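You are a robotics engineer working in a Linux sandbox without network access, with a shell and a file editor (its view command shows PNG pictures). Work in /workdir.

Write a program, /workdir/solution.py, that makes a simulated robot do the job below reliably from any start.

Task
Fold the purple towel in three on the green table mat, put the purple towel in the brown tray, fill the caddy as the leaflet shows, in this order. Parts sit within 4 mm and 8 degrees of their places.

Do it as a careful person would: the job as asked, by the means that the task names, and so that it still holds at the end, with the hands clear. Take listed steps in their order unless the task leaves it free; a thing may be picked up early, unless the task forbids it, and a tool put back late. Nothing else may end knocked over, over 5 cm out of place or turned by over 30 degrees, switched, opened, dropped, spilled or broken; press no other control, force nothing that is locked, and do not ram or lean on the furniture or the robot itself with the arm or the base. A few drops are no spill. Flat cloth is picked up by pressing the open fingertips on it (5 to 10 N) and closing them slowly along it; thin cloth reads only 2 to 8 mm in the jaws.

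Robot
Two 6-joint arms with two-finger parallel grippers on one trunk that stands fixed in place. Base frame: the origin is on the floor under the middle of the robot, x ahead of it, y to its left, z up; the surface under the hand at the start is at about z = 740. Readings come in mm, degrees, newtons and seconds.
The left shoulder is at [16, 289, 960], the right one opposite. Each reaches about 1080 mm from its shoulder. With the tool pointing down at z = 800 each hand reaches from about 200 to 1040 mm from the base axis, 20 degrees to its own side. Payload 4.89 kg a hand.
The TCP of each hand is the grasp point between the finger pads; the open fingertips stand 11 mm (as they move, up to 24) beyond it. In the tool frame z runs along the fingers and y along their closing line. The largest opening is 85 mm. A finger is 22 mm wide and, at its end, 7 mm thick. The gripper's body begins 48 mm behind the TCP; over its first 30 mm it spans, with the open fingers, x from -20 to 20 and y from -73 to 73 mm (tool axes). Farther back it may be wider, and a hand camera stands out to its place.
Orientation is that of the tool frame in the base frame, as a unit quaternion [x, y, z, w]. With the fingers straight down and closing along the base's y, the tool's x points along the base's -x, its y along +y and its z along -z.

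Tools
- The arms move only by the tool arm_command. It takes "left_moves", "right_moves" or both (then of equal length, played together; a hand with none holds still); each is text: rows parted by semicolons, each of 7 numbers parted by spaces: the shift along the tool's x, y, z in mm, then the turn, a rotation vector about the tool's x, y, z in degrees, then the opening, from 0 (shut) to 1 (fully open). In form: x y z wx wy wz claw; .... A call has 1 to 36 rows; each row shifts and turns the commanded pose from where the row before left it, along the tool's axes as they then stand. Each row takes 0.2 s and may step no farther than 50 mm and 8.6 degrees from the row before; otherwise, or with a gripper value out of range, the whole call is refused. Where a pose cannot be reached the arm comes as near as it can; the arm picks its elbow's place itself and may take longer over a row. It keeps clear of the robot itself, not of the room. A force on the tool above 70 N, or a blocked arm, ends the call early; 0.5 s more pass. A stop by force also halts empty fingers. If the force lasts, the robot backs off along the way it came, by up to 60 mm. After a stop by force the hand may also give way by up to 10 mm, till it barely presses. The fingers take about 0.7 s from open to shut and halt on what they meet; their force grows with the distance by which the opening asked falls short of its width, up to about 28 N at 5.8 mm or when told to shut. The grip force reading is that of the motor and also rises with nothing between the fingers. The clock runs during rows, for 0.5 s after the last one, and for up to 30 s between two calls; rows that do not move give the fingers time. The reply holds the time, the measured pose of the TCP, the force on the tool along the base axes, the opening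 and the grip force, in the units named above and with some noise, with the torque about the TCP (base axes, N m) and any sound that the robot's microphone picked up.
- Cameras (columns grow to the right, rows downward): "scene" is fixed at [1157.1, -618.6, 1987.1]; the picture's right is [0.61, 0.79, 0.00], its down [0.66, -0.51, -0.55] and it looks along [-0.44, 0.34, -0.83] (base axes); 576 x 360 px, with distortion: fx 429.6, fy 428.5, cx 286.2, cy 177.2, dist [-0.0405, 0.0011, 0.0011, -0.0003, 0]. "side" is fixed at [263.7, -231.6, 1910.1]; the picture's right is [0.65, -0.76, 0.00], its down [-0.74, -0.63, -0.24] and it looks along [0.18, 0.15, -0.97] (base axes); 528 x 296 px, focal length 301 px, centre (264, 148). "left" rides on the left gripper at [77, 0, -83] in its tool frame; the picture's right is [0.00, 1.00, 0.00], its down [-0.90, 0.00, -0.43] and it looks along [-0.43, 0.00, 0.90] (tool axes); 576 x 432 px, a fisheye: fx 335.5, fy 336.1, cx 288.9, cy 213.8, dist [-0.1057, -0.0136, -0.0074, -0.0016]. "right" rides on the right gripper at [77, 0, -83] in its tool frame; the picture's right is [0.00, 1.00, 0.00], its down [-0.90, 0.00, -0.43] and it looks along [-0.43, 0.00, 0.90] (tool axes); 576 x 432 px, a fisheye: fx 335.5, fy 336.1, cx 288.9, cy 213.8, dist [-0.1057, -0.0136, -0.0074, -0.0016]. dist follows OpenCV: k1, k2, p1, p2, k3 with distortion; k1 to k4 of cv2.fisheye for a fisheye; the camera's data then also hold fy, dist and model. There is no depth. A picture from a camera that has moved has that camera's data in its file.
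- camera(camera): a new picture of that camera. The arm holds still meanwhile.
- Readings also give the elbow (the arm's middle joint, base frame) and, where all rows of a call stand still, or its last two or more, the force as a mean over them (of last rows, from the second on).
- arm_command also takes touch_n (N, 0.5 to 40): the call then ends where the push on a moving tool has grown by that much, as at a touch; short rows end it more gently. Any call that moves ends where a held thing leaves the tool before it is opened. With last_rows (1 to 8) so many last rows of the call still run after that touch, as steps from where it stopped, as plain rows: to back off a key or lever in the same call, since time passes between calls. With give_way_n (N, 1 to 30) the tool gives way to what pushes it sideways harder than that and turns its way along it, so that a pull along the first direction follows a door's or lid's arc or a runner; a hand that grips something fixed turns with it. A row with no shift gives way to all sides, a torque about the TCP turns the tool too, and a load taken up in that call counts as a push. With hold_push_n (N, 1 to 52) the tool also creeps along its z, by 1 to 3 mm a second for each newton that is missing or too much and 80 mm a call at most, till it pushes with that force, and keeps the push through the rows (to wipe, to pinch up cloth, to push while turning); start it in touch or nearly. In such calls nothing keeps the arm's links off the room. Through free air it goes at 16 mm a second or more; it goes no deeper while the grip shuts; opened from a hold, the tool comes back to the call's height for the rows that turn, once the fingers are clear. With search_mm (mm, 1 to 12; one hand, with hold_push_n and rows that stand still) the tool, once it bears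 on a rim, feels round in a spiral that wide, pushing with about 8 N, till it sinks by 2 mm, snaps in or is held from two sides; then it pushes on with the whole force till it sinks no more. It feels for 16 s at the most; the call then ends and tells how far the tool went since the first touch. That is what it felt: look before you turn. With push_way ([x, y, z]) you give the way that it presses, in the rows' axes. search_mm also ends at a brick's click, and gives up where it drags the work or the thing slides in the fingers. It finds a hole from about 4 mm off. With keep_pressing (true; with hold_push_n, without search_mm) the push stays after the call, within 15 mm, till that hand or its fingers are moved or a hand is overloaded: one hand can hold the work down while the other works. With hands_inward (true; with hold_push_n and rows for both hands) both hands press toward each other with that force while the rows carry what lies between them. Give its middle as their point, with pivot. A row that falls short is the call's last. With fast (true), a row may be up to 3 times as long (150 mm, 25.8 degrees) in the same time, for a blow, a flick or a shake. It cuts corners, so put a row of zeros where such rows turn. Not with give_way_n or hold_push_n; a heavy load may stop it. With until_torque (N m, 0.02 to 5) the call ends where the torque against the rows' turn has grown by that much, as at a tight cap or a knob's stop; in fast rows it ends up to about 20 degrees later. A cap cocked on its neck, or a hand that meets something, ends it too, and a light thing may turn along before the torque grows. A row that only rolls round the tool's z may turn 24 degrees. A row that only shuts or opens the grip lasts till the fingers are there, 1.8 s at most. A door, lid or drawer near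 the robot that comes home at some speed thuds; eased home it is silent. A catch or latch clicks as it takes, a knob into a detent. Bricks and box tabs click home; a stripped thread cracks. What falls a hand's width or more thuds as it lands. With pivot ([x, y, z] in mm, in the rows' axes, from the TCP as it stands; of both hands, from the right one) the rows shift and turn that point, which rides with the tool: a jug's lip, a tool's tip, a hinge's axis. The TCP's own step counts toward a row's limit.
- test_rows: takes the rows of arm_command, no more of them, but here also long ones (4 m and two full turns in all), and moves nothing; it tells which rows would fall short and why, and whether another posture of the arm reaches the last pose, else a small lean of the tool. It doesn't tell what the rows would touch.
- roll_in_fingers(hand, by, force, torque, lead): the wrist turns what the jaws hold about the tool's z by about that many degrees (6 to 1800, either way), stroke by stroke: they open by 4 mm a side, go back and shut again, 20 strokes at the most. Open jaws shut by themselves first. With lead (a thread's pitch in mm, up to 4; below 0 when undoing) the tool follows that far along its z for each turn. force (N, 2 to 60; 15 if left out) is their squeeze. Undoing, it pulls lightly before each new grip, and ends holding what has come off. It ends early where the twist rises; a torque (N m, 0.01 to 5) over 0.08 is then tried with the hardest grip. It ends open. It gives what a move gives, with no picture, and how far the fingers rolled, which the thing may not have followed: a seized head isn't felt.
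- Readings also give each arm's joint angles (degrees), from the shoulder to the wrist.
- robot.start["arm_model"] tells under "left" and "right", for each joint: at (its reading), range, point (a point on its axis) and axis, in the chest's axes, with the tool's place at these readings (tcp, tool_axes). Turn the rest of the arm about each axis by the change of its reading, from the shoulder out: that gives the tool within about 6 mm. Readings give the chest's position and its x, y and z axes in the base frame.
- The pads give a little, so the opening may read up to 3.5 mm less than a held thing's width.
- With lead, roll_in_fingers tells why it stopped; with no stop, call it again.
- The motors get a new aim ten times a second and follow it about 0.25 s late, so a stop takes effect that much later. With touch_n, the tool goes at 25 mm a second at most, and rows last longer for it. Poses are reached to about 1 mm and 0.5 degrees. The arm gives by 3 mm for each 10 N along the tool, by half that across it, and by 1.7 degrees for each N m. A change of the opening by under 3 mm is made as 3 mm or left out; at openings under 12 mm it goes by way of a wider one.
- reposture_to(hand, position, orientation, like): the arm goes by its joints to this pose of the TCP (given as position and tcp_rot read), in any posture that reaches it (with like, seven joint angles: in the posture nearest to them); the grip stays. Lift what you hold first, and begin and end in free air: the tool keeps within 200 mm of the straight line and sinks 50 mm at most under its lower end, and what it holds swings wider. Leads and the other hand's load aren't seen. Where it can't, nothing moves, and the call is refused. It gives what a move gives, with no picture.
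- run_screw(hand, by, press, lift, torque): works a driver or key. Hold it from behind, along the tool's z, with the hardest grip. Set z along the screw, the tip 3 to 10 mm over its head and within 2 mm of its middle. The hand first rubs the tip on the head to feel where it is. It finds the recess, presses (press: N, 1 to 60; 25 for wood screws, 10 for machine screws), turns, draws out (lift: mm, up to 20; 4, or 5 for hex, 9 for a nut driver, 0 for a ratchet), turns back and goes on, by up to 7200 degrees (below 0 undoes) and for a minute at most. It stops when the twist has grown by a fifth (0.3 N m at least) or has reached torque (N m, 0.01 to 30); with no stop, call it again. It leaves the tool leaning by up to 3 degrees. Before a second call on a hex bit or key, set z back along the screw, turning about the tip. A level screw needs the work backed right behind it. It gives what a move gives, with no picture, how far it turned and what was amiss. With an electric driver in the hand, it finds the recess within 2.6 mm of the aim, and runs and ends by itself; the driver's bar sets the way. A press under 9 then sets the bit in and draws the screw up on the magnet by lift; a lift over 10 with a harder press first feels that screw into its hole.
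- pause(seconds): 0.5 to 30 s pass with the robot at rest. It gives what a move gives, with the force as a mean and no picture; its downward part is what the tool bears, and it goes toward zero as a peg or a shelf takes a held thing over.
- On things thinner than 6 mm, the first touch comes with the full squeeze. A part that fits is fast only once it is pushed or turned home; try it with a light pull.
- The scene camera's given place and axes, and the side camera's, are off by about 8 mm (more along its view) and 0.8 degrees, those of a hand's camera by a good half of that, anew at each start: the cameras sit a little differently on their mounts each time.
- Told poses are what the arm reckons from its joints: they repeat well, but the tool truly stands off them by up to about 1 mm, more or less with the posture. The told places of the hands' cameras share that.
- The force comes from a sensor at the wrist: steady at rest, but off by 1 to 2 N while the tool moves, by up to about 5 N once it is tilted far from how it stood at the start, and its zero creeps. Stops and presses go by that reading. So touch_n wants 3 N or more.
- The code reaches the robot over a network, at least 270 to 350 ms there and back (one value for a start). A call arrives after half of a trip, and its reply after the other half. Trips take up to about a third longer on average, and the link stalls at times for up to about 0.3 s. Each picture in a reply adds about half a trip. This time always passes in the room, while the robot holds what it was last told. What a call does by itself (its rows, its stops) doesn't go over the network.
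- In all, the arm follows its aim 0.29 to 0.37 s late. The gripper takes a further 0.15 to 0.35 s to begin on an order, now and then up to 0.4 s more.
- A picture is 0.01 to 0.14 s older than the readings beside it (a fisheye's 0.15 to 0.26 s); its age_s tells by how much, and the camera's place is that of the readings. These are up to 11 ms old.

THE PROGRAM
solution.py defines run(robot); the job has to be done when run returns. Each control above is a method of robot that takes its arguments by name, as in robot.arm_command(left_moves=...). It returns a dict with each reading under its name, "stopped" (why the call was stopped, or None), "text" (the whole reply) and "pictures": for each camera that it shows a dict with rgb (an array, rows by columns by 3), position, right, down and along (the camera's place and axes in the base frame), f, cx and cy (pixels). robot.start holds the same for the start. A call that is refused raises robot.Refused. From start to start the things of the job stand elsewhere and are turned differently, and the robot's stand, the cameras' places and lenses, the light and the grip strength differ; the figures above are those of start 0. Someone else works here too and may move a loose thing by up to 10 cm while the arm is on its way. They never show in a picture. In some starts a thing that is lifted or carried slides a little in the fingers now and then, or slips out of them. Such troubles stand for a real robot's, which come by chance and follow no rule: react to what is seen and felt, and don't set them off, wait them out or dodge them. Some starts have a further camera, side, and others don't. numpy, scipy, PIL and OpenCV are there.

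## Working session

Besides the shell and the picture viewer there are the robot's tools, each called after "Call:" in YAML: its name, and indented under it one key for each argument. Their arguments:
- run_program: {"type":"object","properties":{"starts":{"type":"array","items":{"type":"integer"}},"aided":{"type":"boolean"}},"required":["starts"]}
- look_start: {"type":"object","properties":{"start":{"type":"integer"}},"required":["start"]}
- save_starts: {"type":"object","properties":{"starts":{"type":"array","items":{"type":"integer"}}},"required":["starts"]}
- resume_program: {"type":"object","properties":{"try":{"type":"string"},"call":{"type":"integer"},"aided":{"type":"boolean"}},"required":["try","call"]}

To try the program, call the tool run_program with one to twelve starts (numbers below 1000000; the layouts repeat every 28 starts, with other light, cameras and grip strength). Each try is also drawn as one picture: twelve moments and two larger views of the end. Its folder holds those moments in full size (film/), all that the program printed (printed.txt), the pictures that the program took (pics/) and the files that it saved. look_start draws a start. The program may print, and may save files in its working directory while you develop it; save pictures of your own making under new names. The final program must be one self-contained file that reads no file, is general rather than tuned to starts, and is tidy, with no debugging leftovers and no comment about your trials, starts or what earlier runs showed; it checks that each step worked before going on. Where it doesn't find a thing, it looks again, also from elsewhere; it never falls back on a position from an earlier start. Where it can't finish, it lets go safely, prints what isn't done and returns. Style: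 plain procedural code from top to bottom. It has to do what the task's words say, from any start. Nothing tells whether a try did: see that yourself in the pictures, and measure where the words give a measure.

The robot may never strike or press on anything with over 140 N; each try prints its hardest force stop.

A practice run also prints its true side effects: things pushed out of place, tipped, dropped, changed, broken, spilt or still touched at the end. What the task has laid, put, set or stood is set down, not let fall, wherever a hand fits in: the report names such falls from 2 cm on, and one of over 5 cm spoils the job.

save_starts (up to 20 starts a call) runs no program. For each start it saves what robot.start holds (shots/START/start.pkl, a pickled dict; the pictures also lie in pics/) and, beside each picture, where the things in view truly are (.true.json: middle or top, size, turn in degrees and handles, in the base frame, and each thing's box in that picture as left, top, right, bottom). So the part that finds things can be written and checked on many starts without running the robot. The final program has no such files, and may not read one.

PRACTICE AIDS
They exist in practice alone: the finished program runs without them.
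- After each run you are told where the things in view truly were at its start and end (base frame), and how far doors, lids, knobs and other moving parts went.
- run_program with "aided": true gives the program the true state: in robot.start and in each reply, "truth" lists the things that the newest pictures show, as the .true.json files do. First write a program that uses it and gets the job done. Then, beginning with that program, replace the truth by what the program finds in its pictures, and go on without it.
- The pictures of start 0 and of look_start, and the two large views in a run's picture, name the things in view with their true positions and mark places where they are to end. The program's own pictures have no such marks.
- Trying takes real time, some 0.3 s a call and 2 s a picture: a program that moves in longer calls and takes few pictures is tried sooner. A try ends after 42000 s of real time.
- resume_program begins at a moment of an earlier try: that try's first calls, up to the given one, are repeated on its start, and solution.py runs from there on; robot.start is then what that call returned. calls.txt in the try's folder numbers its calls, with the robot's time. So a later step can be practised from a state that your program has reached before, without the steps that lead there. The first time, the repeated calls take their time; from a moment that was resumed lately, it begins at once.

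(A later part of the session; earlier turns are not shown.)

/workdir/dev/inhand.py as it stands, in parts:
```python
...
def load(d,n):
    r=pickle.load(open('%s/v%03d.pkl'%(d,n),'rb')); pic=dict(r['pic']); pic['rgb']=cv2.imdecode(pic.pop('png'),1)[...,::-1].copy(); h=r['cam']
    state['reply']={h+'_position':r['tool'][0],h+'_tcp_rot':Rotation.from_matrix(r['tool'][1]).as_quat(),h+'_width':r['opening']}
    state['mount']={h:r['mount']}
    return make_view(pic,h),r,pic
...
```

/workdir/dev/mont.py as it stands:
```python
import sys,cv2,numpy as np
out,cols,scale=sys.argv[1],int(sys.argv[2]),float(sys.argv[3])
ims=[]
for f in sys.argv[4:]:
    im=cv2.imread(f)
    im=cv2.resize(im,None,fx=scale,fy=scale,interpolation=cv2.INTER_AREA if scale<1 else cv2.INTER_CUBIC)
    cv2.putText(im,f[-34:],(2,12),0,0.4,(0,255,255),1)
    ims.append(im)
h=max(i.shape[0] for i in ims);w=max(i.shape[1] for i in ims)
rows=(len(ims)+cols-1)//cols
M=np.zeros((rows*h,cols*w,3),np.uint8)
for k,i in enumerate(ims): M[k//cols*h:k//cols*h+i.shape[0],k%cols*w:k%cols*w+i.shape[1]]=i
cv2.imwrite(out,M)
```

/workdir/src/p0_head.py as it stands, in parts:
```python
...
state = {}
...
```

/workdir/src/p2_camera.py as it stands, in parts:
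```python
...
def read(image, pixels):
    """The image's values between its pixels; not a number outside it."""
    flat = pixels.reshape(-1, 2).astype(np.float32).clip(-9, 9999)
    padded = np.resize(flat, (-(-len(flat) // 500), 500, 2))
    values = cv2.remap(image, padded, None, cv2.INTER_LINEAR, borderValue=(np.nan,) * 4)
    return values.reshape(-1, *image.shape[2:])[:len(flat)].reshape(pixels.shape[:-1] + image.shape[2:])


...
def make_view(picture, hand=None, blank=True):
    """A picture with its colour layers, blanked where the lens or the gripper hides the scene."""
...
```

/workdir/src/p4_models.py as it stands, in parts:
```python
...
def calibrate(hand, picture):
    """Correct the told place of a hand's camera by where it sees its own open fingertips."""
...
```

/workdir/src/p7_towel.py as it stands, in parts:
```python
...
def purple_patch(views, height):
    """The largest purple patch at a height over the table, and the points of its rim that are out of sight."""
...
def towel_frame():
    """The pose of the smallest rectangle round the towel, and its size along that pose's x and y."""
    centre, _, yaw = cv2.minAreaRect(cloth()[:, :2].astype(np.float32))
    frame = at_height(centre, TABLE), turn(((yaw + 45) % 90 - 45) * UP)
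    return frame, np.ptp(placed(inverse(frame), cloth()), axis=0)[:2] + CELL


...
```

Call:
run_program:
  starts: [1135,1175,1199,1212,1239,1261,1314,1316,1347,1378,1409,1438]

```text
start 1135: the program ran to its end; ended at 506 s after 232 calls; force stops 0; side effects: none; picture: runs/061_start1135/film.png
truly, at the start (base frame, mm): purple towel middle [405.0, -159.0, 743.0], its own corners [[249.0, -383.0, 744.0], [547.0, -386.0, 743.0], [552.0, 56.0, 744.0], [258.0, 59.0, 743.0]], 100% lying open; green table mat top [405.0, -160.0, 740.0], turned -90.0 degrees; tray top [404.0, -529.0, 745.0], turned -82.0 degrees; white soap caddy middle [482.0, 185.0, 759.0], turned -90.0 degrees; slatted drainer middle [249.0, 244.0, 756.0], turned -72.0 degrees; pink soap middle [318.0, 133.0, 757.0], turned 83.0 degrees; small orange bottle middle [462.0, 83.0, 762.0], turned -78.0 degrees; small green bottle middle [358.0, 195.0, 784.0], turned 97.0 degrees; small blue bottle middle [350.0, 247.0, 784.0], turned -90.0 degrees; green linen box middle [559.0, 371.0, 775.0], turned -92.0 degrees; leaflet middle [752.0, -44.0, 873.0], turned -76.0 degrees; brown tray middle [404.0, -529.0, 754.0], turned -82.0 degrees; caddy board middle [390.0, 185.0, 744.0], turned -90.0 degrees
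truly, at the end (base frame, mm): purple towel middle [398.0, -534.0, 758.0], its own corners [[241.0, -499.0, 748.0], [531.0, -442.0, 774.0], [543.0, -572.0, 756.0], [257.0, -596.0, 755.0]], 32% lying open; green table mat top [405.0, -160.0, 740.0], turned -90.0 degrees; tray top [404.0, -529.0, 745.0], turned -82.0 degrees; white soap caddy middle [483.0, 185.0, 759.0], turned -90.0 degrees; slatted drainer middle [458.0, 185.0, 765.0], turned -90.0 degrees; pink soap middle [458.0, 185.0, 782.0], turned 91.0 degrees; small orange bottle middle [517.0, 230.0, 793.0], turned -144.0 degrees; small green bottle middle [516.0, 185.0, 793.0], turned 112.0 degrees; small blue bottle middle [516.0, 139.0, 793.0], turned -149.0 degrees; brown tray middle [404.0, -529.0, 754.0], turned -82.0 degrees; green linen box middle [559.0, 371.0, 775.0], turned -92.0 degrees; caddy board middle [390.0, 185.0, 744.0], turned -90.0 degrees; teal t-shirt middle [740.0, -663.0, 770.0], its own corners (two of the hem, then the upper outer ends) [[686.0, -679.0, 741.0], [699.0, -616.0, 741.0], [722.0, -567.0, 741.0], [785.0, -680.0, 741.0]], the middle of its top edge [728.0, -612.0, 773.0], 21% lying open
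Done: the towel lies folded in the tray and the caddy is filled.

start 1175: the program ran to its end; ended at 860 s after 435 calls; force stops 0; side effects: none; picture: runs/061_start1175/film.png
truly, at the start (base frame, mm): purple towel middle [405.0, -109.0, 743.0], its own corners [[249.0, -333.0, 744.0], [547.0, -336.0, 743.0], [555.0, 106.0, 745.0], [257.0, 109.0, 743.0]], 100% lying open; green table mat top [405.0, -110.0, 740.0], turned -90.0 degrees; tray top [401.0, -477.0, 745.0], turned -89.0 degrees; white soap caddy middle [490.0, 191.0, 759.0], turned -141.0 degrees; slatted drainer middle [256.0, 280.0, 756.0], turned -122.0 degrees; pink soap middle [341.0, 240.0, 757.0], turned 100.0 degrees; small orange bottle middle [329.0, 89.0, 781.0], turned 148.0 degrees; small green bottle middle [361.0, 162.0, 784.0], turned -72.0 degrees; small blue bottle middle [350.0, 297.0, 784.0], turned -90.0 degrees; leaflet middle [761.0, 71.0, 873.0], turned -72.0 degrees; green linen box middle [547.0, 424.0, 775.0], turned -88.0 degrees; caddy board middle [390.0, 235.0, 744.0], turned -90.0 degrees; brown tray middle [401.0, -477.0, 754.0], turned -89.0 degrees
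truly, at the end (base frame, mm): purple towel middle [391.0, -486.0, 759.0], its own corners [[244.0, -411.0, 749.0], [533.0, -424.0, 770.0], [524.0, -552.0, 760.0], [240.0, -507.0, 756.0]], 31% lying open; green table mat top [405.0, -110.0, 740.0], turned -90.0 degrees; tray top [401.0, -477.0, 745.0], turned -89.0 degrees; white soap caddy middle [490.0, 191.0, 759.0], turned -141.0 degrees; slatted drainer middle [256.0, 280.0, 756.0], turned -122.0 degrees; pink soap middle [364.0, 392.0, 749.0], turned 90.0 degrees; small orange bottle middle [428.0, 287.0, 784.0], turned 147.0 degrees; small green bottle middle [361.0, 162.0, 784.0], turned -72.0 degrees; small blue bottle middle [350.0, 249.0, 784.0], turned -90.0 degrees; brown tray middle [401.0, -477.0, 754.0], turned -89.0 degrees; green linen box middle [547.0, 424.0, 775.0], turned -88.0 degrees; caddy board middle [390.0, 235.0, 744.0], turned -90.0 degrees; teal t-shirt middle [740.0, -613.0, 770.0], its own corners (two of the hem, then the upper outer ends) [[686.0, -629.0, 741.0], [698.0, -567.0, 741.0], [722.0, -517.0, 741.0], [785.0, -631.0, 741.0]], the middle of its top edge [728.0, -562.0, 773.0], 21% lying open; banded pack of pillowcases middle [328.0, -886.0, 967.0], turned 179.0 degrees; banded pack of pillowcases middle [328.0, -886.0, 932.0], turned -178.0 degrees
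Stopped because the drainer does not sit in its place. Not done: fill the caddy.

start 1199: the program ran to its end; ended at 628 s after 294 calls; force stops 0; side effects: none; picture: runs/061_start1199/film.png
truly, at the start (base frame, mm): purple towel middle [554.0, -209.0, 747.0], its own corners [[408.0, -426.0, 764.0], [698.0, -427.0, 766.0], [703.0, 5.0, 744.0], [410.0, 2.0, 761.0]], 98% lying open; green table mat top [555.0, -210.0, 740.0], turned -90.0 degrees; tray top [560.0, -514.0, 745.0], turned -105.0 degrees; white soap caddy middle [675.0, 98.0, 759.0], turned 34.0 degrees; slatted drainer middle [378.0, 166.0, 753.0], turned 120.0 degrees; pink soap middle [456.0, -19.0, 749.0], turned -171.0 degrees; small orange bottle middle [471.0, 121.0, 784.0], turned 65.0 degrees; small green bottle middle [549.0, 4.0, 757.0], turned 1.0 degrees; small blue bottle middle [522.0, 193.0, 784.0], turned -108.0 degrees; caddy board middle [546.0, 135.0, 744.0], turned -89.0 degrees; brown tray middle [560.0, -514.0, 754.0], turned -105.0 degrees; green linen box middle [710.0, 320.0, 775.0], turned -90.0 degrees; leaflet middle [928.0, -75.0, 873.0], turned -82.0 degrees
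truly, at the end (base frame, mm): purple towel middle [551.0, -523.0, 759.0], its own corners [[410.0, -442.0, 748.0], [701.0, -476.0, 764.0], [674.0, -609.0, 755.0], [399.0, -537.0, 757.0]], 31% lying open; green table mat top [555.0, -210.0, 740.0], turned -90.0 degrees; tray top [560.0, -514.0, 745.0], turned -105.0 degrees; white soap caddy middle [675.0, 98.0, 759.0], turned 34.0 degrees; slatted drainer middle [689.0, 78.0, 765.0], turned 34.0 degrees; pink soap middle [688.0, 79.0, 782.0], turned -146.0 degrees; small orange bottle middle [619.0, 102.0, 793.0], turned 114.0 degrees; small green bottle middle [656.0, 127.0, 793.0], turned -54.0 degrees; small blue bottle middle [693.0, 152.0, 793.0], turned -73.0 degrees; brown tray middle [560.0, -514.0, 754.0], turned -105.0 degrees; green linen box middle [710.0, 320.0, 775.0], turned -90.0 degrees; caddy board middle [546.0, 135.0, 744.0], turned -89.0 degrees
Done: the towel lies folded in the tray and the caddy is filled.

start 1212: the program ran to its end; ended at 620 s after 279 calls; force stops 0; side effects: none; picture: runs/061_start1212/film.png
truly, at the start (base frame, mm): purple towel middle [554.0, -159.0, 746.0], its own corners [[405.0, -375.0, 771.0], [694.0, -387.0, 743.0], [703.0, 56.0, 744.0], [410.0, 51.0, 756.0]], 99% lying open; green table mat top [555.0, -160.0, 740.0], turned -90.0 degrees; tray top [565.0, -483.0, 745.0], turned -105.0 degrees; white soap caddy middle [658.0, 169.0, 759.0], turned -91.0 degrees; slatted drainer middle [403.0, 252.0, 753.0], turned -91.0 degrees; pink soap middle [451.0, 27.0, 749.0], turned -134.0 degrees; small orange bottle middle [575.0, 35.0, 758.0], turned -3.0 degrees; small green bottle middle [493.0, 131.0, 784.0], turned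 1.0 degrees; small blue bottle middle [504.0, 229.0, 784.0], turned -136.0 degrees; caddy board middle [557.0, 172.0, 744.0], turned -91.0 degrees; brown tray middle [565.0, -483.0, 754.0], turned -105.0 degrees; leaflet middle [916.0, -50.0, 873.0], turned -84.0 degrees; green linen box middle [688.0, 373.0, 775.0], turned -89.0 degrees
truly, at the end (base frame, mm): purple towel middle [562.0, -492.0, 759.0], its own corners [[432.0, -392.0, 748.0], [716.0, -465.0, 780.0], [675.0, -580.0, 754.0], [409.0, -495.0, 754.0]], 31% lying open; green table mat top [555.0, -160.0, 740.0], turned -90.0 degrees; tray top [565.0, -483.0, 745.0], turned -105.0 degrees; white soap caddy middle [658.0, 169.0, 759.0], turned -91.0 degrees; slatted drainer middle [634.0, 170.0, 765.0], turned -91.0 degrees; pink soap middle [634.0, 170.0, 782.0], turned -91.0 degrees; small orange bottle middle [692.0, 214.0, 793.0], turned -92.0 degrees; small green bottle middle [692.0, 170.0, 793.0], turned 1.0 degrees; small blue bottle middle [691.0, 123.0, 793.0], turned 164.0 degrees; brown tray middle [565.0, -483.0, 754.0], turned -105.0 degrees; green linen box middle [688.0, 373.0, 775.0], turned -89.0 degrees; caddy board middle [557.0, 172.0, 744.0], turned -91.0 degrees
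Done: the towel lies folded in the tray and the caddy is filled.

start 1239: the program ran to its end; ended at 628 s after 287 calls; force stops 0; side effects: none; picture: runs/061_start1239/film.png
truly, at the start (base frame, mm): purple towel middle [555.0, -159.0, 743.0], its own corners [[399.0, -383.0, 744.0], [697.0, -386.0, 743.0], [705.0, 56.0, 745.0], [407.0, 59.0, 743.0]], 100% lying open; green table mat top [555.0, -160.0, 740.0], turned -90.0 degrees; tray top [545.0, -574.0, 745.0], turned -96.0 degrees; white soap caddy middle [688.0, 199.0, 759.0], turned 37.0 degrees; slatted drainer middle [395.0, 196.0, 756.0], turned -4.0 degrees; pink soap middle [422.0, 130.0, 757.0], turned 0.0 degrees; small orange bottle middle [439.0, 47.0, 781.0], turned -119.0 degrees; small green bottle middle [608.0, 26.0, 781.0], turned 111.0 degrees; small blue bottle middle [335.0, 267.0, 753.0], turned 88.0 degrees; green linen box middle [710.0, 370.0, 775.0], turned -90.0 degrees; caddy board middle [540.0, 185.0, 744.0], turned -90.0 degrees; brown tray middle [545.0, -574.0, 754.0], turned -96.0 degrees; leaflet middle [926.0, -66.0, 873.0], turned -97.0 degrees
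truly, at the end (base frame, mm): purple towel middle [539.0, -579.0, 761.0], its own corners [[391.0, -504.0, 759.0], [684.0, -533.0, 778.0], [669.0, -653.0, 754.0], [403.0, -609.0, 752.0]], 28% lying open; green table mat top [555.0, -160.0, 740.0], turned -90.0 degrees; tray top [545.0, -574.0, 745.0], turned -96.0 degrees; white soap caddy middle [688.0, 199.0, 759.0], turned 37.0 degrees; slatted drainer middle [703.0, 179.0, 765.0], turned 37.0 degrees; pink soap middle [704.0, 179.0, 782.0], turned 37.0 degrees; small orange bottle middle [631.0, 199.0, 793.0], turned -82.0 degrees; small green bottle middle [668.0, 226.0, 793.0], turned 114.0 degrees; small blue bottle middle [703.0, 253.0, 793.0], turned 136.0 degrees; brown tray middle [545.0, -574.0, 754.0], turned -96.0 degrees; green linen box middle [710.0, 370.0, 775.0], turned -90.0 degrees; caddy board middle [540.0, 185.0, 744.0], turned -90.0 degrees
Done: the towel lies folded in the tray and the caddy is filled.

start 1261: the program ran to its end; ended at 608 s after 273 calls; force stops 0; side effects: none; picture: runs/061_start1261/film.png
truly, at the start (base frame, mm): purple towel middle [605.0, -259.0, 743.0], its own corners [[449.0, -482.0, 746.0], [747.0, -486.0, 743.0], [755.0, -44.0, 745.0], [457.0, -41.0, 743.0]], 100% lying open; green table mat top [605.0, -260.0, 740.0], turned -90.0 degrees; tray top [612.0, -629.0, 745.0], turned -99.0 degrees; white soap caddy middle [697.0, 3.0, 759.0], turned -57.0 degrees; slatted drainer middle [459.0, 175.0, 756.0], turned 110.0 degrees; pink soap middle [519.0, 27.0, 757.0], turned 114.0 degrees; small orange bottle middle [527.0, -54.0, 781.0], turned -73.0 degrees; small green bottle middle [580.0, 4.0, 784.0], turned -53.0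 degrees; small blue bottle middle [605.0, 146.0, 784.0], turned 93.0 degrees; caddy board middle [601.0, 91.0, 744.0], turned -89.0 degrees; green linen box middle [760.0, 270.0, 775.0], turned -90.0 degrees; brown tray middle [612.0, -629.0, 754.0], turned -99.0 degrees
truly, at the end (base frame, mm): purple towel middle [620.0, -628.0, 757.0], its own corners [[484.0, -529.0, 773.0], [755.0, -589.0, 748.0], [751.0, -683.0, 754.0], [465.0, -653.0, 756.0]], 31% lying open; green table mat top [605.0, -260.0, 740.0], turned -90.0 degrees; tray top [612.0, -629.0, 745.0], turned -99.0 degrees; white soap caddy middle [697.0, 3.0, 759.0], turned -57.0 degrees; slatted drainer middle [677.0, -9.0, 765.0], turned 123.0 degrees; pink soap middle [676.0, -11.0, 782.0], turned 123.0 degrees; small orange bottle middle [702.0, 59.0, 793.0], turned -82.0 degrees; small green bottle middle [726.0, 21.0, 793.0], turned -36.0 degrees; small blue bottle middle [751.0, -16.0, 793.0], turned 39.0 degrees; brown tray middle [612.0, -629.0, 754.0], turned -99.0 degrees; green linen box middle [760.0, 270.0, 775.0], turned -90.0 degrees
Done: the towel lies folded in the tray and the caddy is filled.

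start 1314: the program ran to its end; ended at 611 s after 271 calls; force stops 0; side effects: none; picture: runs/061_start1314/film.png
truly, at the start (base frame, mm): purple towel middle [455.0, -259.0, 743.0], its own corners [[299.0, -483.0, 744.0], [597.0, -486.0, 743.0], [605.0, -44.0, 745.0], [307.0, -41.0, 743.0]], 100% lying open; green table mat top [455.0, -260.0, 740.0], turned -90.0 degrees; tray top [459.0, -665.0, 745.0], turned -104.0 degrees; white soap caddy middle [557.0, 11.0, 759.0], turned -86.0 degrees; slatted drainer middle [356.0, 166.0, 756.0], turned 17.0 degrees; pink soap middle [351.0, -58.0, 755.0], turned -148.0 degrees; small orange bottle middle [455.0, -47.0, 781.0], turned -158.0 degrees; small green bottle middle [325.0, 10.0, 784.0], turned -95.0 degrees; small blue bottle middle [525.0, 132.0, 784.0], turned 57.0 degrees; caddy board middle [440.0, 85.0, 744.0], turned -90.0 degrees; leaflet middle [821.0, -173.0, 873.0], turned -75.0 degrees; brown tray middle [459.0, -665.0, 754.0], turned -104.0 degrees; green linen box middle [611.0, 267.0, 775.0], turned -87.0 degrees
truly, at the end (base frame, mm): purple towel middle [457.0, -663.0, 760.0], its own corners [[319.0, -573.0, 752.0], [609.0, -631.0, 774.0], [567.0, -757.0, 755.0], [317.0, -676.0, 751.0]], 28% lying open; green table mat top [455.0, -260.0, 740.0], turned -90.0 degrees; tray top [459.0, -665.0, 745.0], turned -104.0 degrees; white soap caddy middle [557.0, 11.0, 759.0], turned -86.0 degrees; slatted drainer middle [532.0, 9.0, 765.0], turned 95.0 degrees; pink soap middle [533.0, 9.0, 782.0], turned 94.0 degrees; small orange bottle middle [587.0, 58.0, 793.0], turned 147.0 degrees; small green bottle middle [590.0, 13.0, 793.0], turned -90.0 degrees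; small blue bottle middle [595.0, -32.0, 793.0], turned 31.0 degrees; brown tray middle [459.0, -665.0, 754.0], turned -104.0 degrees; green linen box middle [611.0, 267.0, 775.0], turned -87.0 degrees
Done: the towel lies folded in the tray and the caddy is filled.

start 1316: the program ran to its end; ended at 545 s after 258 calls; force stops 0; side effects: none; picture: runs/061_start1316/film.png
truly, at the start (base frame, mm): purple towel middle [505.0, -159.0, 743.0], its own corners [[349.0, -383.0, 744.0], [647.0, -386.0, 743.0], [655.0, 56.0, 745.0], [357.0, 59.0, 742.0]], 100% lying open; green table mat top [505.0, -160.0, 740.0], turned -90.0 degrees; tray top [493.0, -528.0, 745.0], turned -85.0 degrees; white soap caddy middle [592.0, 118.0, 759.0], turned -120.0 degrees; slatted drainer middle [369.0, 251.0, 756.0], turned -54.0 degrees; pink soap middle [360.0, 48.0, 754.0], turned -88.0 degrees; small orange bottle middle [457.0, 146.0, 784.0], turned 104.0 degrees; small green bottle middle [440.0, 59.0, 757.0], turned -4.0 degrees; small blue bottle middle [620.0, 241.0, 784.0], turned -75.0 degrees; brown tray middle [493.0, -528.0, 754.0], turned -85.0 degrees; caddy board middle [504.0, 189.0, 744.0], turned -89.0 degrees; teal t-shirt middle [840.0, -663.0, 770.0], its own corners (two of the hem, then the upper outer ends) [[786.0, -679.0, 741.0], [798.0, -617.0, 741.0], [822.0, -567.0, 741.0], [885.0, -681.0, 741.0]], the middle of its top edge [828.0, -612.0, 773.0], 21% lying open; leaflet middle [873.0, -9.0, 873.0], turned -97.0 degrees; green linen box middle [660.0, 370.0, 775.0], turned -90.0 degrees
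truly, at the end (base frame, mm): purple towel middle [487.0, -525.0, 760.0], its own corners [[322.0, -483.0, 748.0], [613.0, -432.0, 774.0], [640.0, -564.0, 759.0], [358.0, -558.0, 769.0]], 33% lying open; green table mat top [505.0, -160.0, 740.0], turned -90.0 degrees; tray top [493.0, -528.0, 745.0], turned -85.0 degrees; white soap caddy middle [592.0, 118.0, 759.0], turned -120.0 degrees; slatted drainer middle [570.0, 130.0, 765.0], turned -121.0 degrees; pink soap middle [570.0, 130.0, 782.0], turned -120.0 degrees; small orange bottle middle [644.0, 140.0, 793.0], turned 164.0 degrees; small green bottle middle [622.0, 101.0, 793.0], turned -42.0 degrees; small blue bottle middle [598.0, 62.0, 793.0], turned -123.0 degrees; brown tray middle [493.0, -528.0, 754.0], turned -85.0 degrees; green linen box middle [660.0, 370.0, 775.0], turned -90.0 degrees; caddy board middle [504.0, 189.0, 744.0], turned -89.0 degrees
Done: the towel lies folded in the tray and the caddy is filled.

start 1347: the program ran to its end; ended at 581 s after 266 calls; force stops 0; side effects: none; picture: runs/061_start1347/film.png
truly, at the start (base frame, mm): purple towel middle [505.0, -259.0, 743.0], its own corners [[349.0, -483.0, 744.0], [647.0, -486.0, 743.0], [655.0, -44.0, 745.0], [357.0, -41.0, 742.0]], 100% lying open; green table mat top [505.0, -260.0, 740.0], turned -90.0 degrees; tray top [499.0, -623.0, 745.0], turned -95.0 degrees; white soap caddy middle [624.0, 20.0, 759.0], turned 58.0 degrees; slatted drainer middle [353.0, 144.0, 756.0], turned -124.0 degrees; pink soap middle [358.0, -66.0, 754.0], turned -165.0 degrees; small orange bottle middle [481.0, 88.0, 784.0], turned -113.0 degrees; small green bottle middle [449.0, -72.0, 781.0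], turned -1.0 degrees; small blue bottle middle [450.0, 147.0, 784.0], turned -90.0 degrees; brown tray middle [499.0, -623.0, 754.0], turned -95.0 degrees; caddy board middle [490.0, 85.0, 744.0], turned -90.0 degrees
truly, at the end (base frame, mm): purple towel middle [492.0, -629.0, 759.0], its own corners [[347.0, -568.0, 748.0], [641.0, -573.0, 778.0], [627.0, -698.0, 756.0], [350.0, -653.0, 756.0]], 30% lying open; green table mat top [505.0, -260.0, 740.0], turned -90.0 degrees; tray top [499.0, -623.0, 745.0], turned -95.0 degrees; white soap caddy middle [623.0, 21.0, 759.0], turned 58.0 degrees; slatted drainer middle [645.0, 7.0, 765.0], turned -122.0 degrees; pink soap middle [372.0, 228.0, 749.0], turned -180.0 degrees; small orange bottle middle [503.0, 85.0, 784.0], turned -118.0 degrees; small green bottle middle [451.0, 20.0, 784.0], turned -3.0 degrees; small blue bottle middle [450.0, 149.0, 784.0], turned -90.0 degrees; brown tray middle [499.0, -623.0, 754.0], turned -95.0 degrees; green linen box middle [666.0, 261.0, 775.0], turned -90.0 degrees
Stopped because no hand gets round the drainer. Not done: fill the caddy.

start 1378: the program ran to its end; ended at 526 s after 249 calls; force stops 0; side effects: none; picture: runs/061_start1378/film.png
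truly, at the start (base frame, mm): purple towel middle [605.0, -209.0, 743.0], its own corners [[449.0, -433.0, 744.0], [747.0, -436.0, 743.0], [755.0, 6.0, 745.0], [457.0, 9.0, 743.0]], 100% lying open; green table mat top [605.0, -210.0, 740.0], turned -90.0 degrees; tray top [603.0, -614.0, 745.0], turned -103.0 degrees; white soap caddy middle [715.0, 124.0, 759.0], turned 169.0 degrees; slatted drainer middle [529.0, 228.0, 756.0], turned -74.0 degrees; pink soap middle [511.0, 109.0, 757.0], turned 172.0 degrees; small orange bottle middle [596.0, 89.0, 784.0], turned -74.0 degrees; small green bottle middle [632.0, -19.0, 781.0], turned -116.0 degrees; small blue bottle middle [445.0, 50.0, 776.0], turned -146.0 degrees; caddy board middle [638.0, 142.0, 744.0], turned -91.0 degrees; brown tray middle [603.0, -614.0, 754.0], turned -103.0 degrees; green linen box middle [732.0, 324.0, 775.0], turned -88.0 degrees
truly, at the end (base frame, mm): purple towel middle [605.0, -618.0, 759.0], its own corners [[477.0, -509.0, 758.0], [746.0, -600.0, 748.0], [733.0, -685.0, 754.0], [450.0, -623.0, 761.0]], 31% lying open; green table mat top [605.0, -210.0, 740.0], turned -90.0 degrees; tray top [603.0, -614.0, 745.0], turned -103.0 degrees; white soap caddy middle [715.0, 124.0, 759.0], turned 169.0 degrees; slatted drainer middle [719.0, 149.0, 765.0], turned -11.0 degrees; pink soap middle [718.0, 148.0, 782.0], turned 169.0 degrees; small orange bottle middle [752.0, 82.0, 793.0], turned -72.0 degrees; small green bottle middle [708.0, 91.0, 793.0], turned -157.0 degrees; small blue bottle middle [665.0, 99.0, 793.0], turned 146.0 degrees; brown tray middle [603.0, -614.0, 754.0], turned -103.0 degrees; green linen box middle [732.0, 324.0, 775.0], turned -88.0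 degrees
Done: the towel lies folded in the tray and the caddy is filled.

start 1409: the program ran to its end; ended at 554 s after 251 calls; force stops 0; side effects: none; picture: runs/061_start1409/film.png
truly, at the start (base frame, mm): purple towel middle [505.0, -259.0, 743.0], its own corners [[349.0, -483.0, 744.0], [647.0, -486.0, 743.0], [655.0, -44.0, 745.0], [357.0, -41.0, 743.0]], 100% lying open; green table mat top [505.0, -260.0, 740.0], turned -90.0 degrees; tray top [506.0, -647.0, 745.0], turned -94.0 degrees; white soap caddy middle [623.0, 44.0, 759.0], turned -151.0 degrees; slatted drainer middle [337.0, 150.0, 755.0], turned -64.0 degrees; pink soap middle [361.0, -9.0, 756.0], turned -79.0 degrees; small orange bottle middle [485.0, 66.0, 784.0], turned 16.0 degrees; small green bottle middle [453.0, -68.0, 757.0], turned -16.0 degrees; small blue bottle middle [355.0, 56.0, 784.0], turned -67.0 degrees; caddy board middle [491.0, 78.0, 744.0], turned -94.0 degrees; green linen box middle [660.0, 270.0, 775.0], turned -90.0 degrees; brown tray middle [506.0, -647.0, 754.0], turned -94.0 degrees; leaflet middle [866.0, -149.0, 873.0], turned -80.0 degrees
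truly, at the end (base frame, mm): purple towel middle [502.0, -647.0, 758.0], its own corners [[354.0, -572.0, 748.0], [647.0, -584.0, 781.0], [638.0, -715.0, 757.0], [349.0, -671.0, 757.0]], 33% lying open; green table mat top [505.0, -260.0, 740.0], turned -90.0 degrees; tray top [506.0, -647.0, 745.0], turned -94.0 degrees; white soap caddy middle [623.0, 44.0, 759.0], turned -151.0 degrees; slatted drainer middle [610.0, 66.0, 765.0], turned -151.0 degrees; pink soap middle [611.0, 66.0, 782.0], turned -151.0 degrees; small orange bottle middle [678.0, 36.0, 793.0], turned 45.0 degrees; small green bottle middle [640.0, 15.0, 793.0], turned -78.0 degrees; small blue bottle middle [600.0, -7.0, 793.0], turned -38.0 degrees; brown tray middle [506.0, -647.0, 754.0], turned -94.0 degrees; green linen box middle [660.0, 270.0, 775.0], turned -90.0 degrees
Done: the towel lies folded in the tray and the caddy is filled.

start 1438: the program ran to its end; ended at 47 s after 19 calls; force stops 0; side effects: none; picture: runs/061_start1438/film.png
truly, at the start (base frame, mm): purple towel middle [555.0, -159.0, 743.0], its own corners [[399.0, -383.0, 744.0], [697.0, -386.0, 743.0], [705.0, 56.0, 745.0], [407.0, 59.0, 743.0]], 100% lying open; green table mat top [555.0, -160.0, 740.0], turned -90.0 degrees; tray top [579.0, -542.0, 745.0], turned -84.0 degrees; white soap caddy middle [674.0, 206.0, 759.0], turned -159.0 degrees; slatted drainer middle [386.0, 88.0, 753.0], turned -77.0 degrees; pink soap middle [534.0, 26.0, 755.0], turned 73.0 degrees; small orange bottle middle [461.0, 115.0, 761.0], turned 4.0 degrees; small green bottle middle [543.0, 100.0, 784.0], turned -172.0 degrees; small blue bottle middle [455.0, 315.0, 753.0], turned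 0.0 degrees; caddy board middle [540.0, 185.0, 744.0], turned -90.0 degrees; green linen box middle [693.0, 376.0, 775.0], turned -90.0 degrees; leaflet middle [896.0, -44.0, 873.0], turned -92.0 degrees; brown tray middle [579.0, -542.0, 754.0], turned -84.0 degrees
truly, at the end (base frame, mm): purple towel middle [555.0, -159.0, 743.0], its own corners [[399.0, -383.0, 744.0], [697.0, -386.0, 743.0], [705.0, 56.0, 745.0], [407.0, 59.0, 743.0]], 100% lying open; green table mat top [555.0, -160.0, 740.0], turned -90.0 degrees; tray top [579.0, -542.0, 745.0], turned -84.0 degrees; white soap caddy middle [674.0, 206.0, 759.0], turned -159.0 degrees; slatted drainer middle [386.0, 88.0, 753.0], turned -77.0 degrees; pink soap middle [534.0, 26.0, 755.0], turned 73.0 degrees; small orange bottle middle [461.0, 115.0, 761.0], turned 4.0 degrees; small green bottle middle [543.0, 100.0, 784.0], turned -172.0 degrees; small blue bottle middle [455.0, 315.0, 753.0], turned 0.0 degrees; brown tray middle [579.0, -542.0, 754.0], turned -84.0 degrees; green linen box middle [693.0, 376.0, 775.0], turned -90.0 degrees; caddy board middle [540.0, 185.0, 744.0], turned -90.0 degrees
Stopped because the hands have no room over the towel. Not done: fold the towel, put it in the tray, fill the caddy.
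```

```bash
cd /workdir; ls runs/061_start1438 runs/061_start1438/pics; cut -c1-260 runs/061_start1438/calls.txt | head -30; cat runs/061_start1438/pics/*005*.json | head -50; ls runs/061_start1347/pics | wc -l; du -sh runs/061_start1347
```

```text
runs/061_start1438:
calls.txt
film
film.png
pics
printed.txt
solution.py

runs/061_start1438/pics:
000_left.json
000_left.png
000_right.json
000_right.png
000_scene.json
000_scene.png
000_side.json
000_side.png
004_right.json
004_right.png
006_right.json
006_right.png
010_left.json
010_left.png
013_left.json
013_left.png
016_left.json
016_left.png
018_left.json
018_left.png
021_left.json
021_left.png
024_left.json
024_left.png
1 3.5 s arm_command
2 5.4 s arm_command
3 5.8 s camera
4 9.4 s arm_command
5 9.8 s camera
6 12.7 s arm_command
7 17.4 s arm_command
8 17.8 s camera
9 21.9 s arm_command
10 22.3 s camera
11 25.9 s arm_command
12 26.2 s camera
13 30.7 s arm_command
14 31.1 s camera
15 34.3 s arm_command
16 34.7 s camera
17 41.7 s arm_command
18 42.1 s camera
19 46.5 s arm_command
138
30M	runs/061_start1347cat: 'runs/061_start1438/pics/*005*.json': No such file or directory
```

View /workdir/runs/061_start1438/film.png

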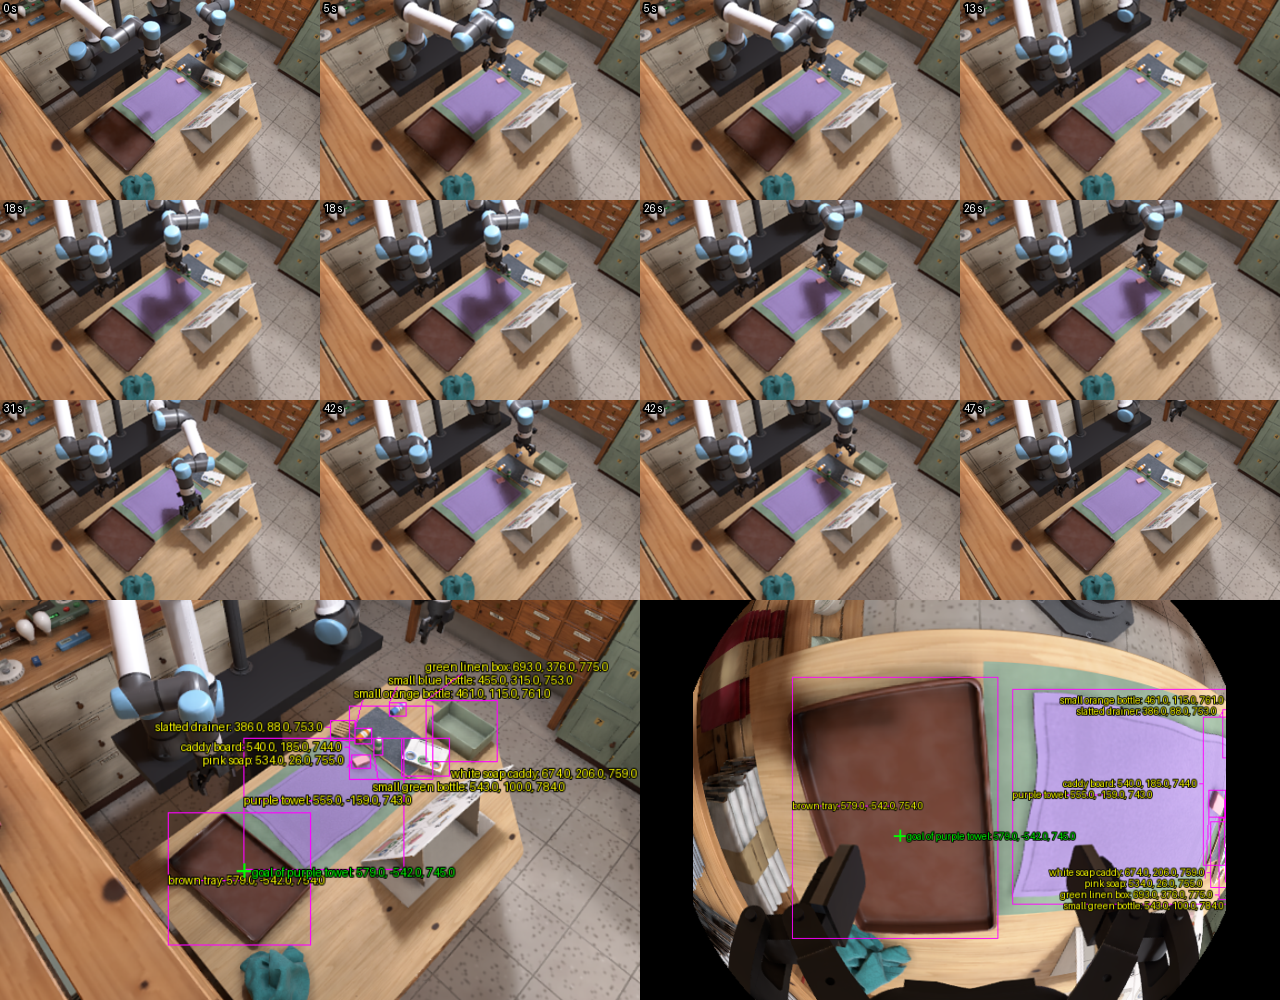

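```bash
cd /workdir && cat runs/061_start1438/pics/004_right.json; cat > dev/rp.py <<'E'
# load pictures of an unlogged run
import sys,json,glob,cv2,numpy as np,importlib.util,os,subprocess
def lib():
    fs=sorted(glob.glob('/workdir/src/p*.py')); t='\n'.join(open(f).read() for f in fs)
    t=''.join(l for l in t.splitlines(True) if '#DEV' not in l or 'state["last"]' in l)
    import types; S=types.ModuleType('S'); exec(compile(t,'S','exec'),S.__dict__)
    S.state.update(things={},home=set(),failed={n:[] for n in S.PARTS},mount={h:np.zeros(6) for h in S.HANDS},reply={},base={'left':np.array([60,420,960.]),'right':np.array([60,-420,960.])})
    S.state['mount proof']=dict.fromkeys(S.HANDS,0.5); S.state['table end']=-1e4
    return S
CAM=np.array([[0,-0.90,-0.43],[1,0,0],[0,-0.43,0.90]]); CAM/=np.linalg.norm(CAM,axis=0)
def pic(path):
    d=json.load(open(path[:-4]+'.json')); d={k:(np.array(v,float) if isinstance(v,list) else v) for k,v in d.items()}
    d['rgb']=cv2.imread(path)[...,::-1].copy(); return d
def view(S,path,opening=85.2,cal=False):
    d=pic(path); hand=os.path.basename(path)[4:-4].lstrip('_')
    if hand not in S.HANDS: return S.make_view(d)
    R=np.c_[d['right'],d['down'],d['along']]@CAM.T; p=d['position']-R@[77,0,-83]
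    S.state['reply'].update({hand+'_position':p,hand+'_tcp_rot':S.Rotation.from_matrix(R).as_quat(),hand+'_width':opening})
    if cal and S.state['mount proof'][hand]<0.79: S.calibrate(hand,d)
    return S.make_view(d,hand)
E
python3 - <<'E'
import sys; sys.path.insert(0,'dev')
from rp import *
S=lib(); v=view(S,'runs/061_start1438/pics/004_right.png',cal=True); print(S.state['mount'],S.state['mount proof'])
patch,unseen=S.purple_patch([v],5); S.state['towel']=patch; print(len(unseen),S.towel_frame())
im=np.hstack([np.nan_to_num(v['rgb'])[...,::-1],np.dstack([np.nan_to_num(v['purple'],nan=.5)*255]*3)]).astype(np.uint8); cv2.imwrite('pics/a.png',im)
E
```

```text
{"position": [554.1, -160.6, 1209.5], "right": [-0.0003, 1.0, -0.0026], "down": [0.9722, 0.0009, 0.2339], "along": [0.2339, -0.0025, -0.9722], "f": 335.5, "cx": 288.9, "cy": 213.8, "fy": 336.1, "dist": [-0.1057, -0.0136, -0.0074, -0.0016], "model": "fisheye", "age_s": 0.222}{'left': array([0., 0., 0., 0., 0., 0.]), 'right': array([-2.33705008,  3.03299686, -0.37469665,  0.        ,  0.        ,
        0.        ])} {'left': 0.5, 'right': np.float64(0.8260869565217391)}
0 ((array([ 626.95306396, -284.14852905,  740.        ]), array([[ 0.99988864,  0.01492367,  0.        ],
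       [-0.01492367,  0.99988864,  0.        ],
       [ 0.        ,  0.        ,  1.        ]])), array([142.40227753, 196.0977847 ]))
```

View /workdir/pics/a.png

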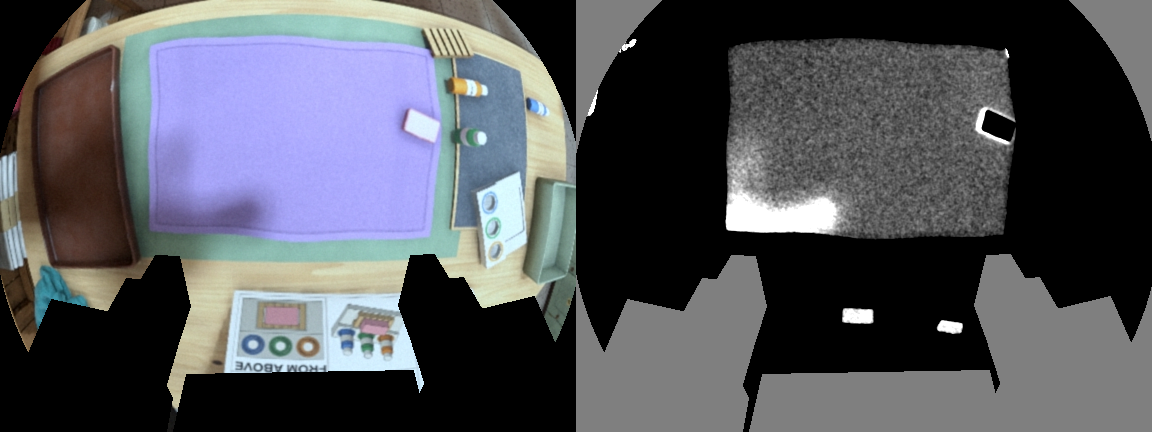

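```bash
cd /workdir && ls shots | wc -l; ls shots | tr '\n' ' '; echo; ls runs/061_start1347/pics/*.png | xargs -n1 basename | tr '\n' ' '; echo; ls runs/061_start1175/pics/*.png | xargs -n1 basename | tr '\n' ' '; python3 dev/mont.py pics/a.png 4 0.6 $(ls runs/061_start1347/pics/*.png | tail -12); python3 dev/mont.py pics/b.png 4 0.6 $(ls runs/061_start1175/pics/*.png | tail -12)
```

```text
28
0 1 10 11 12 13 14 15 16 17 18 19 2 20 21 22 23 24 25 26 27 3 4 5 6 7 8 9 
000_left.png 000_right.png 000_scene.png 000_side.png 004_right.png 006_right.png 010_left.png 013_left.png 015_left.png 018_left.png 020_left.png 024_left.png 026_left.png 029_left.png 034_left.png 040_left.png 049_left.png 052_left.png 057_left.png 063_left.png 074_right.png 079_right.png 087_right.png 090_left.png 091_right.png 094_right.png 107_right.png 112_right.png 119_right.png 125_right.png 132_right.png 135_left.png 136_right.png 139_right.png 151_right.png 153_right.png 155_right.png 160_right.png 172_right.png 191_left.png 193_left.png 195_left.png 197_left.png 201_left.png 209_left.png 211_left.png 214_left.png 216_left.png 220_left.png 225_left.png 233_left.png 235_left.png 239_left.png 245_left.png 252_left.png 254_left.png 259_left.png 264_left.png 266_left.png 270_left.png 276_left.png 278_left.png 282_left.png 288_left.png 290_left.png 294_left.png 299_left.png 307_left.png 309_left.png 
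000_left.png 000_right.png 000_scene.png 000_side.png 004_right.png 006_right.png 010_left.png 013_left.png 015_left.png 018_left.png 020_left.png 024_left.png 026_left.png 029_left.png 034_left.png 040_left.png 051_right.png 053_left.png 054_right.png 058_right.png 073_right.png 076_left.png 077_right.png 080_right.png 093_right.png 095_right.png 098_right.png 104_right.png 118_right.png 137_left.png 140_left.png 142_left.png 144_left.png 149_left.png 154_left.png 162_left.png 164_left.png 169_left.png 175_left.png 182_left.png 184_left.png 189_left.png 194_left.png 202_left.png 204_left.png 209_left.png 214_left.png 222_left.png 224_left.png 228_left.png 234_left.png 241_left.png 243_left.png 248_left.png 253_left.png 261_left.png 263_left.png 267_left.png 272_left.png 280_left.png 282_left.png 286_left.png 292_left.png 299_left.png 301_left.png 305_left.png 311_left.png 318_left.png 320_left.png 325_left.png 330_left.png 337_left.png 339_left.png 344_left.png 349_left.png 356_left.png 358_left.png 363_left.png 368_left.png 375_left.png 377_left.png 382_left.png 387_left.png 394_left.png 396_left.png 401_left.png 406_left.png 413_left.png 415_left.png 419_left.png 425_left.png 432_left.png 434_left.png 438_left.png 444_left.png 451_left.png 453_left.png 457_left.png 462_left.png 470_left.png 472_left.png 476_left.png 481_left.png 
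```

View /workdir/pics/a.png

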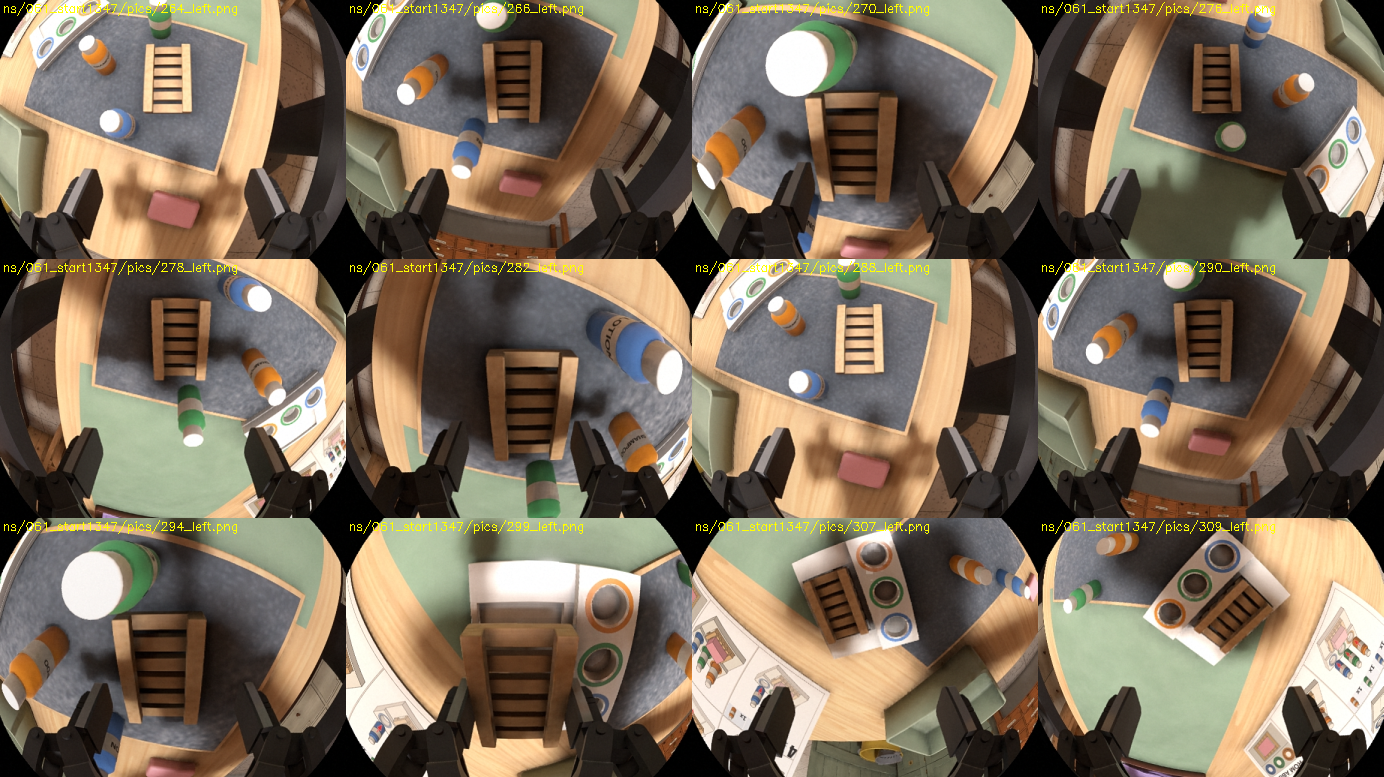

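View /workdir/pics/b.png

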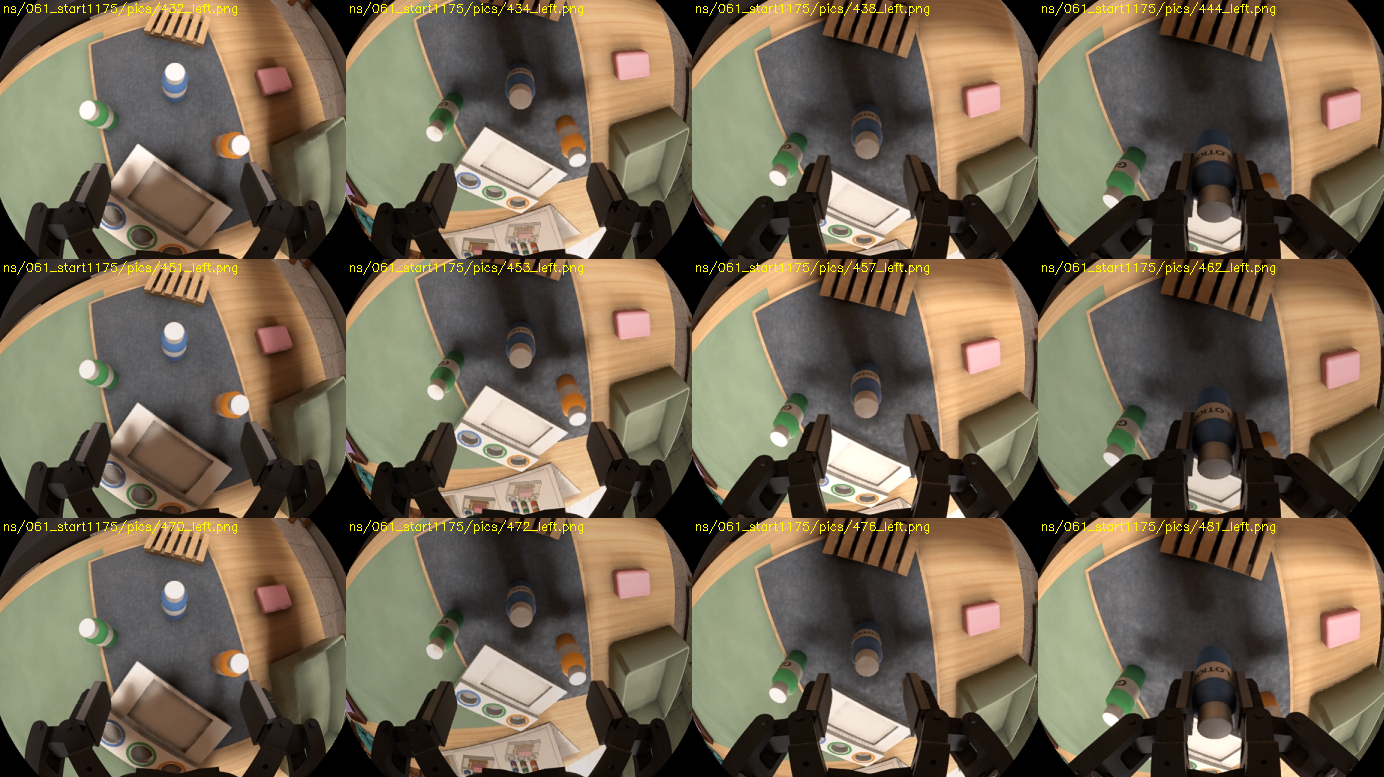

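```bash
cd /workdir && python3 dev/mont.py pics/a.png 4 0.6 $(ls runs/061_start1347/pics/*.png | tail -29 | head -16); sed -n 160,266p runs/061_start1347/calls.txt | tr '\n' ';' | sed 's/ s arm_command//g'
```

```text
160 374.8;161 375.2 s camera;162 377.1;163 379.1;164 380.4 s pause;165 380.8 s camera;166 383.4;167 387.0;168 389.9;169 391.2 s pause;170 394.4;171 396.4;172 396.8 s camera;173 399.3;174 399.6 s camera;175 405.9;176 406.2 s camera;177 408.7;178 409.1 s camera;179 410.9;180 412.8;181 414.2 s pause;182 414.5 s camera;183 417.5;184 421.1;185 423.8;186 425.1 s pause;187 425.5 s camera;188 427.5;189 429.6;190 430.9 s pause;191 432.1;192 435.4;193 439.8;194 440.2 s camera;195 442.6;196 443.0 s camera;197 445.1;198 446.3;199 447.7 s pause;200 448.0 s camera;201 452.2;202 455.6;203 457.7;204 459.1 s pause;205 459.4 s camera;206 461.5;207 463.6;208 465.0 s pause;209 466.2;210 469.3;211 471.6;212 472.0 s camera;213 474.4;214 474.8 s camera;215 476.9;216 478.9;217 480.2 s pause;218 480.6 s camera;219 482.9;220 484.3 s pause;221 487.2;222 493.2;223 493.6 s camera;224 496.0;225 496.4 s camera;226 498.5;227 500.4;228 501.8 s pause;229 502.1 s camera;230 504.3;231 505.7 s pause;232 508.6;233 514.7;234 515.1 s camera;235 517.6;236 517.9 s camera;237 520.5;238 522.5;239 523.8 s pause;240 524.2 s camera;241 526.4;242 527.8 s pause;243 530.7;244 536.7;245 537.0 s camera;246 539.5;247 539.8 s camera;248 541.9;249 544.0;250 545.4 s pause;251 545.8 s camera;252 548.6;253 552.1;254 555.9;255 557.2 s pause;256 557.5 s camera;257 559.8;258 562.6;259 564.0 s pause;260 565.2;261 568.5;262 570.4;263 570.7 s camera;264 575.2;265 575.5 s camera;266 581.0;
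```

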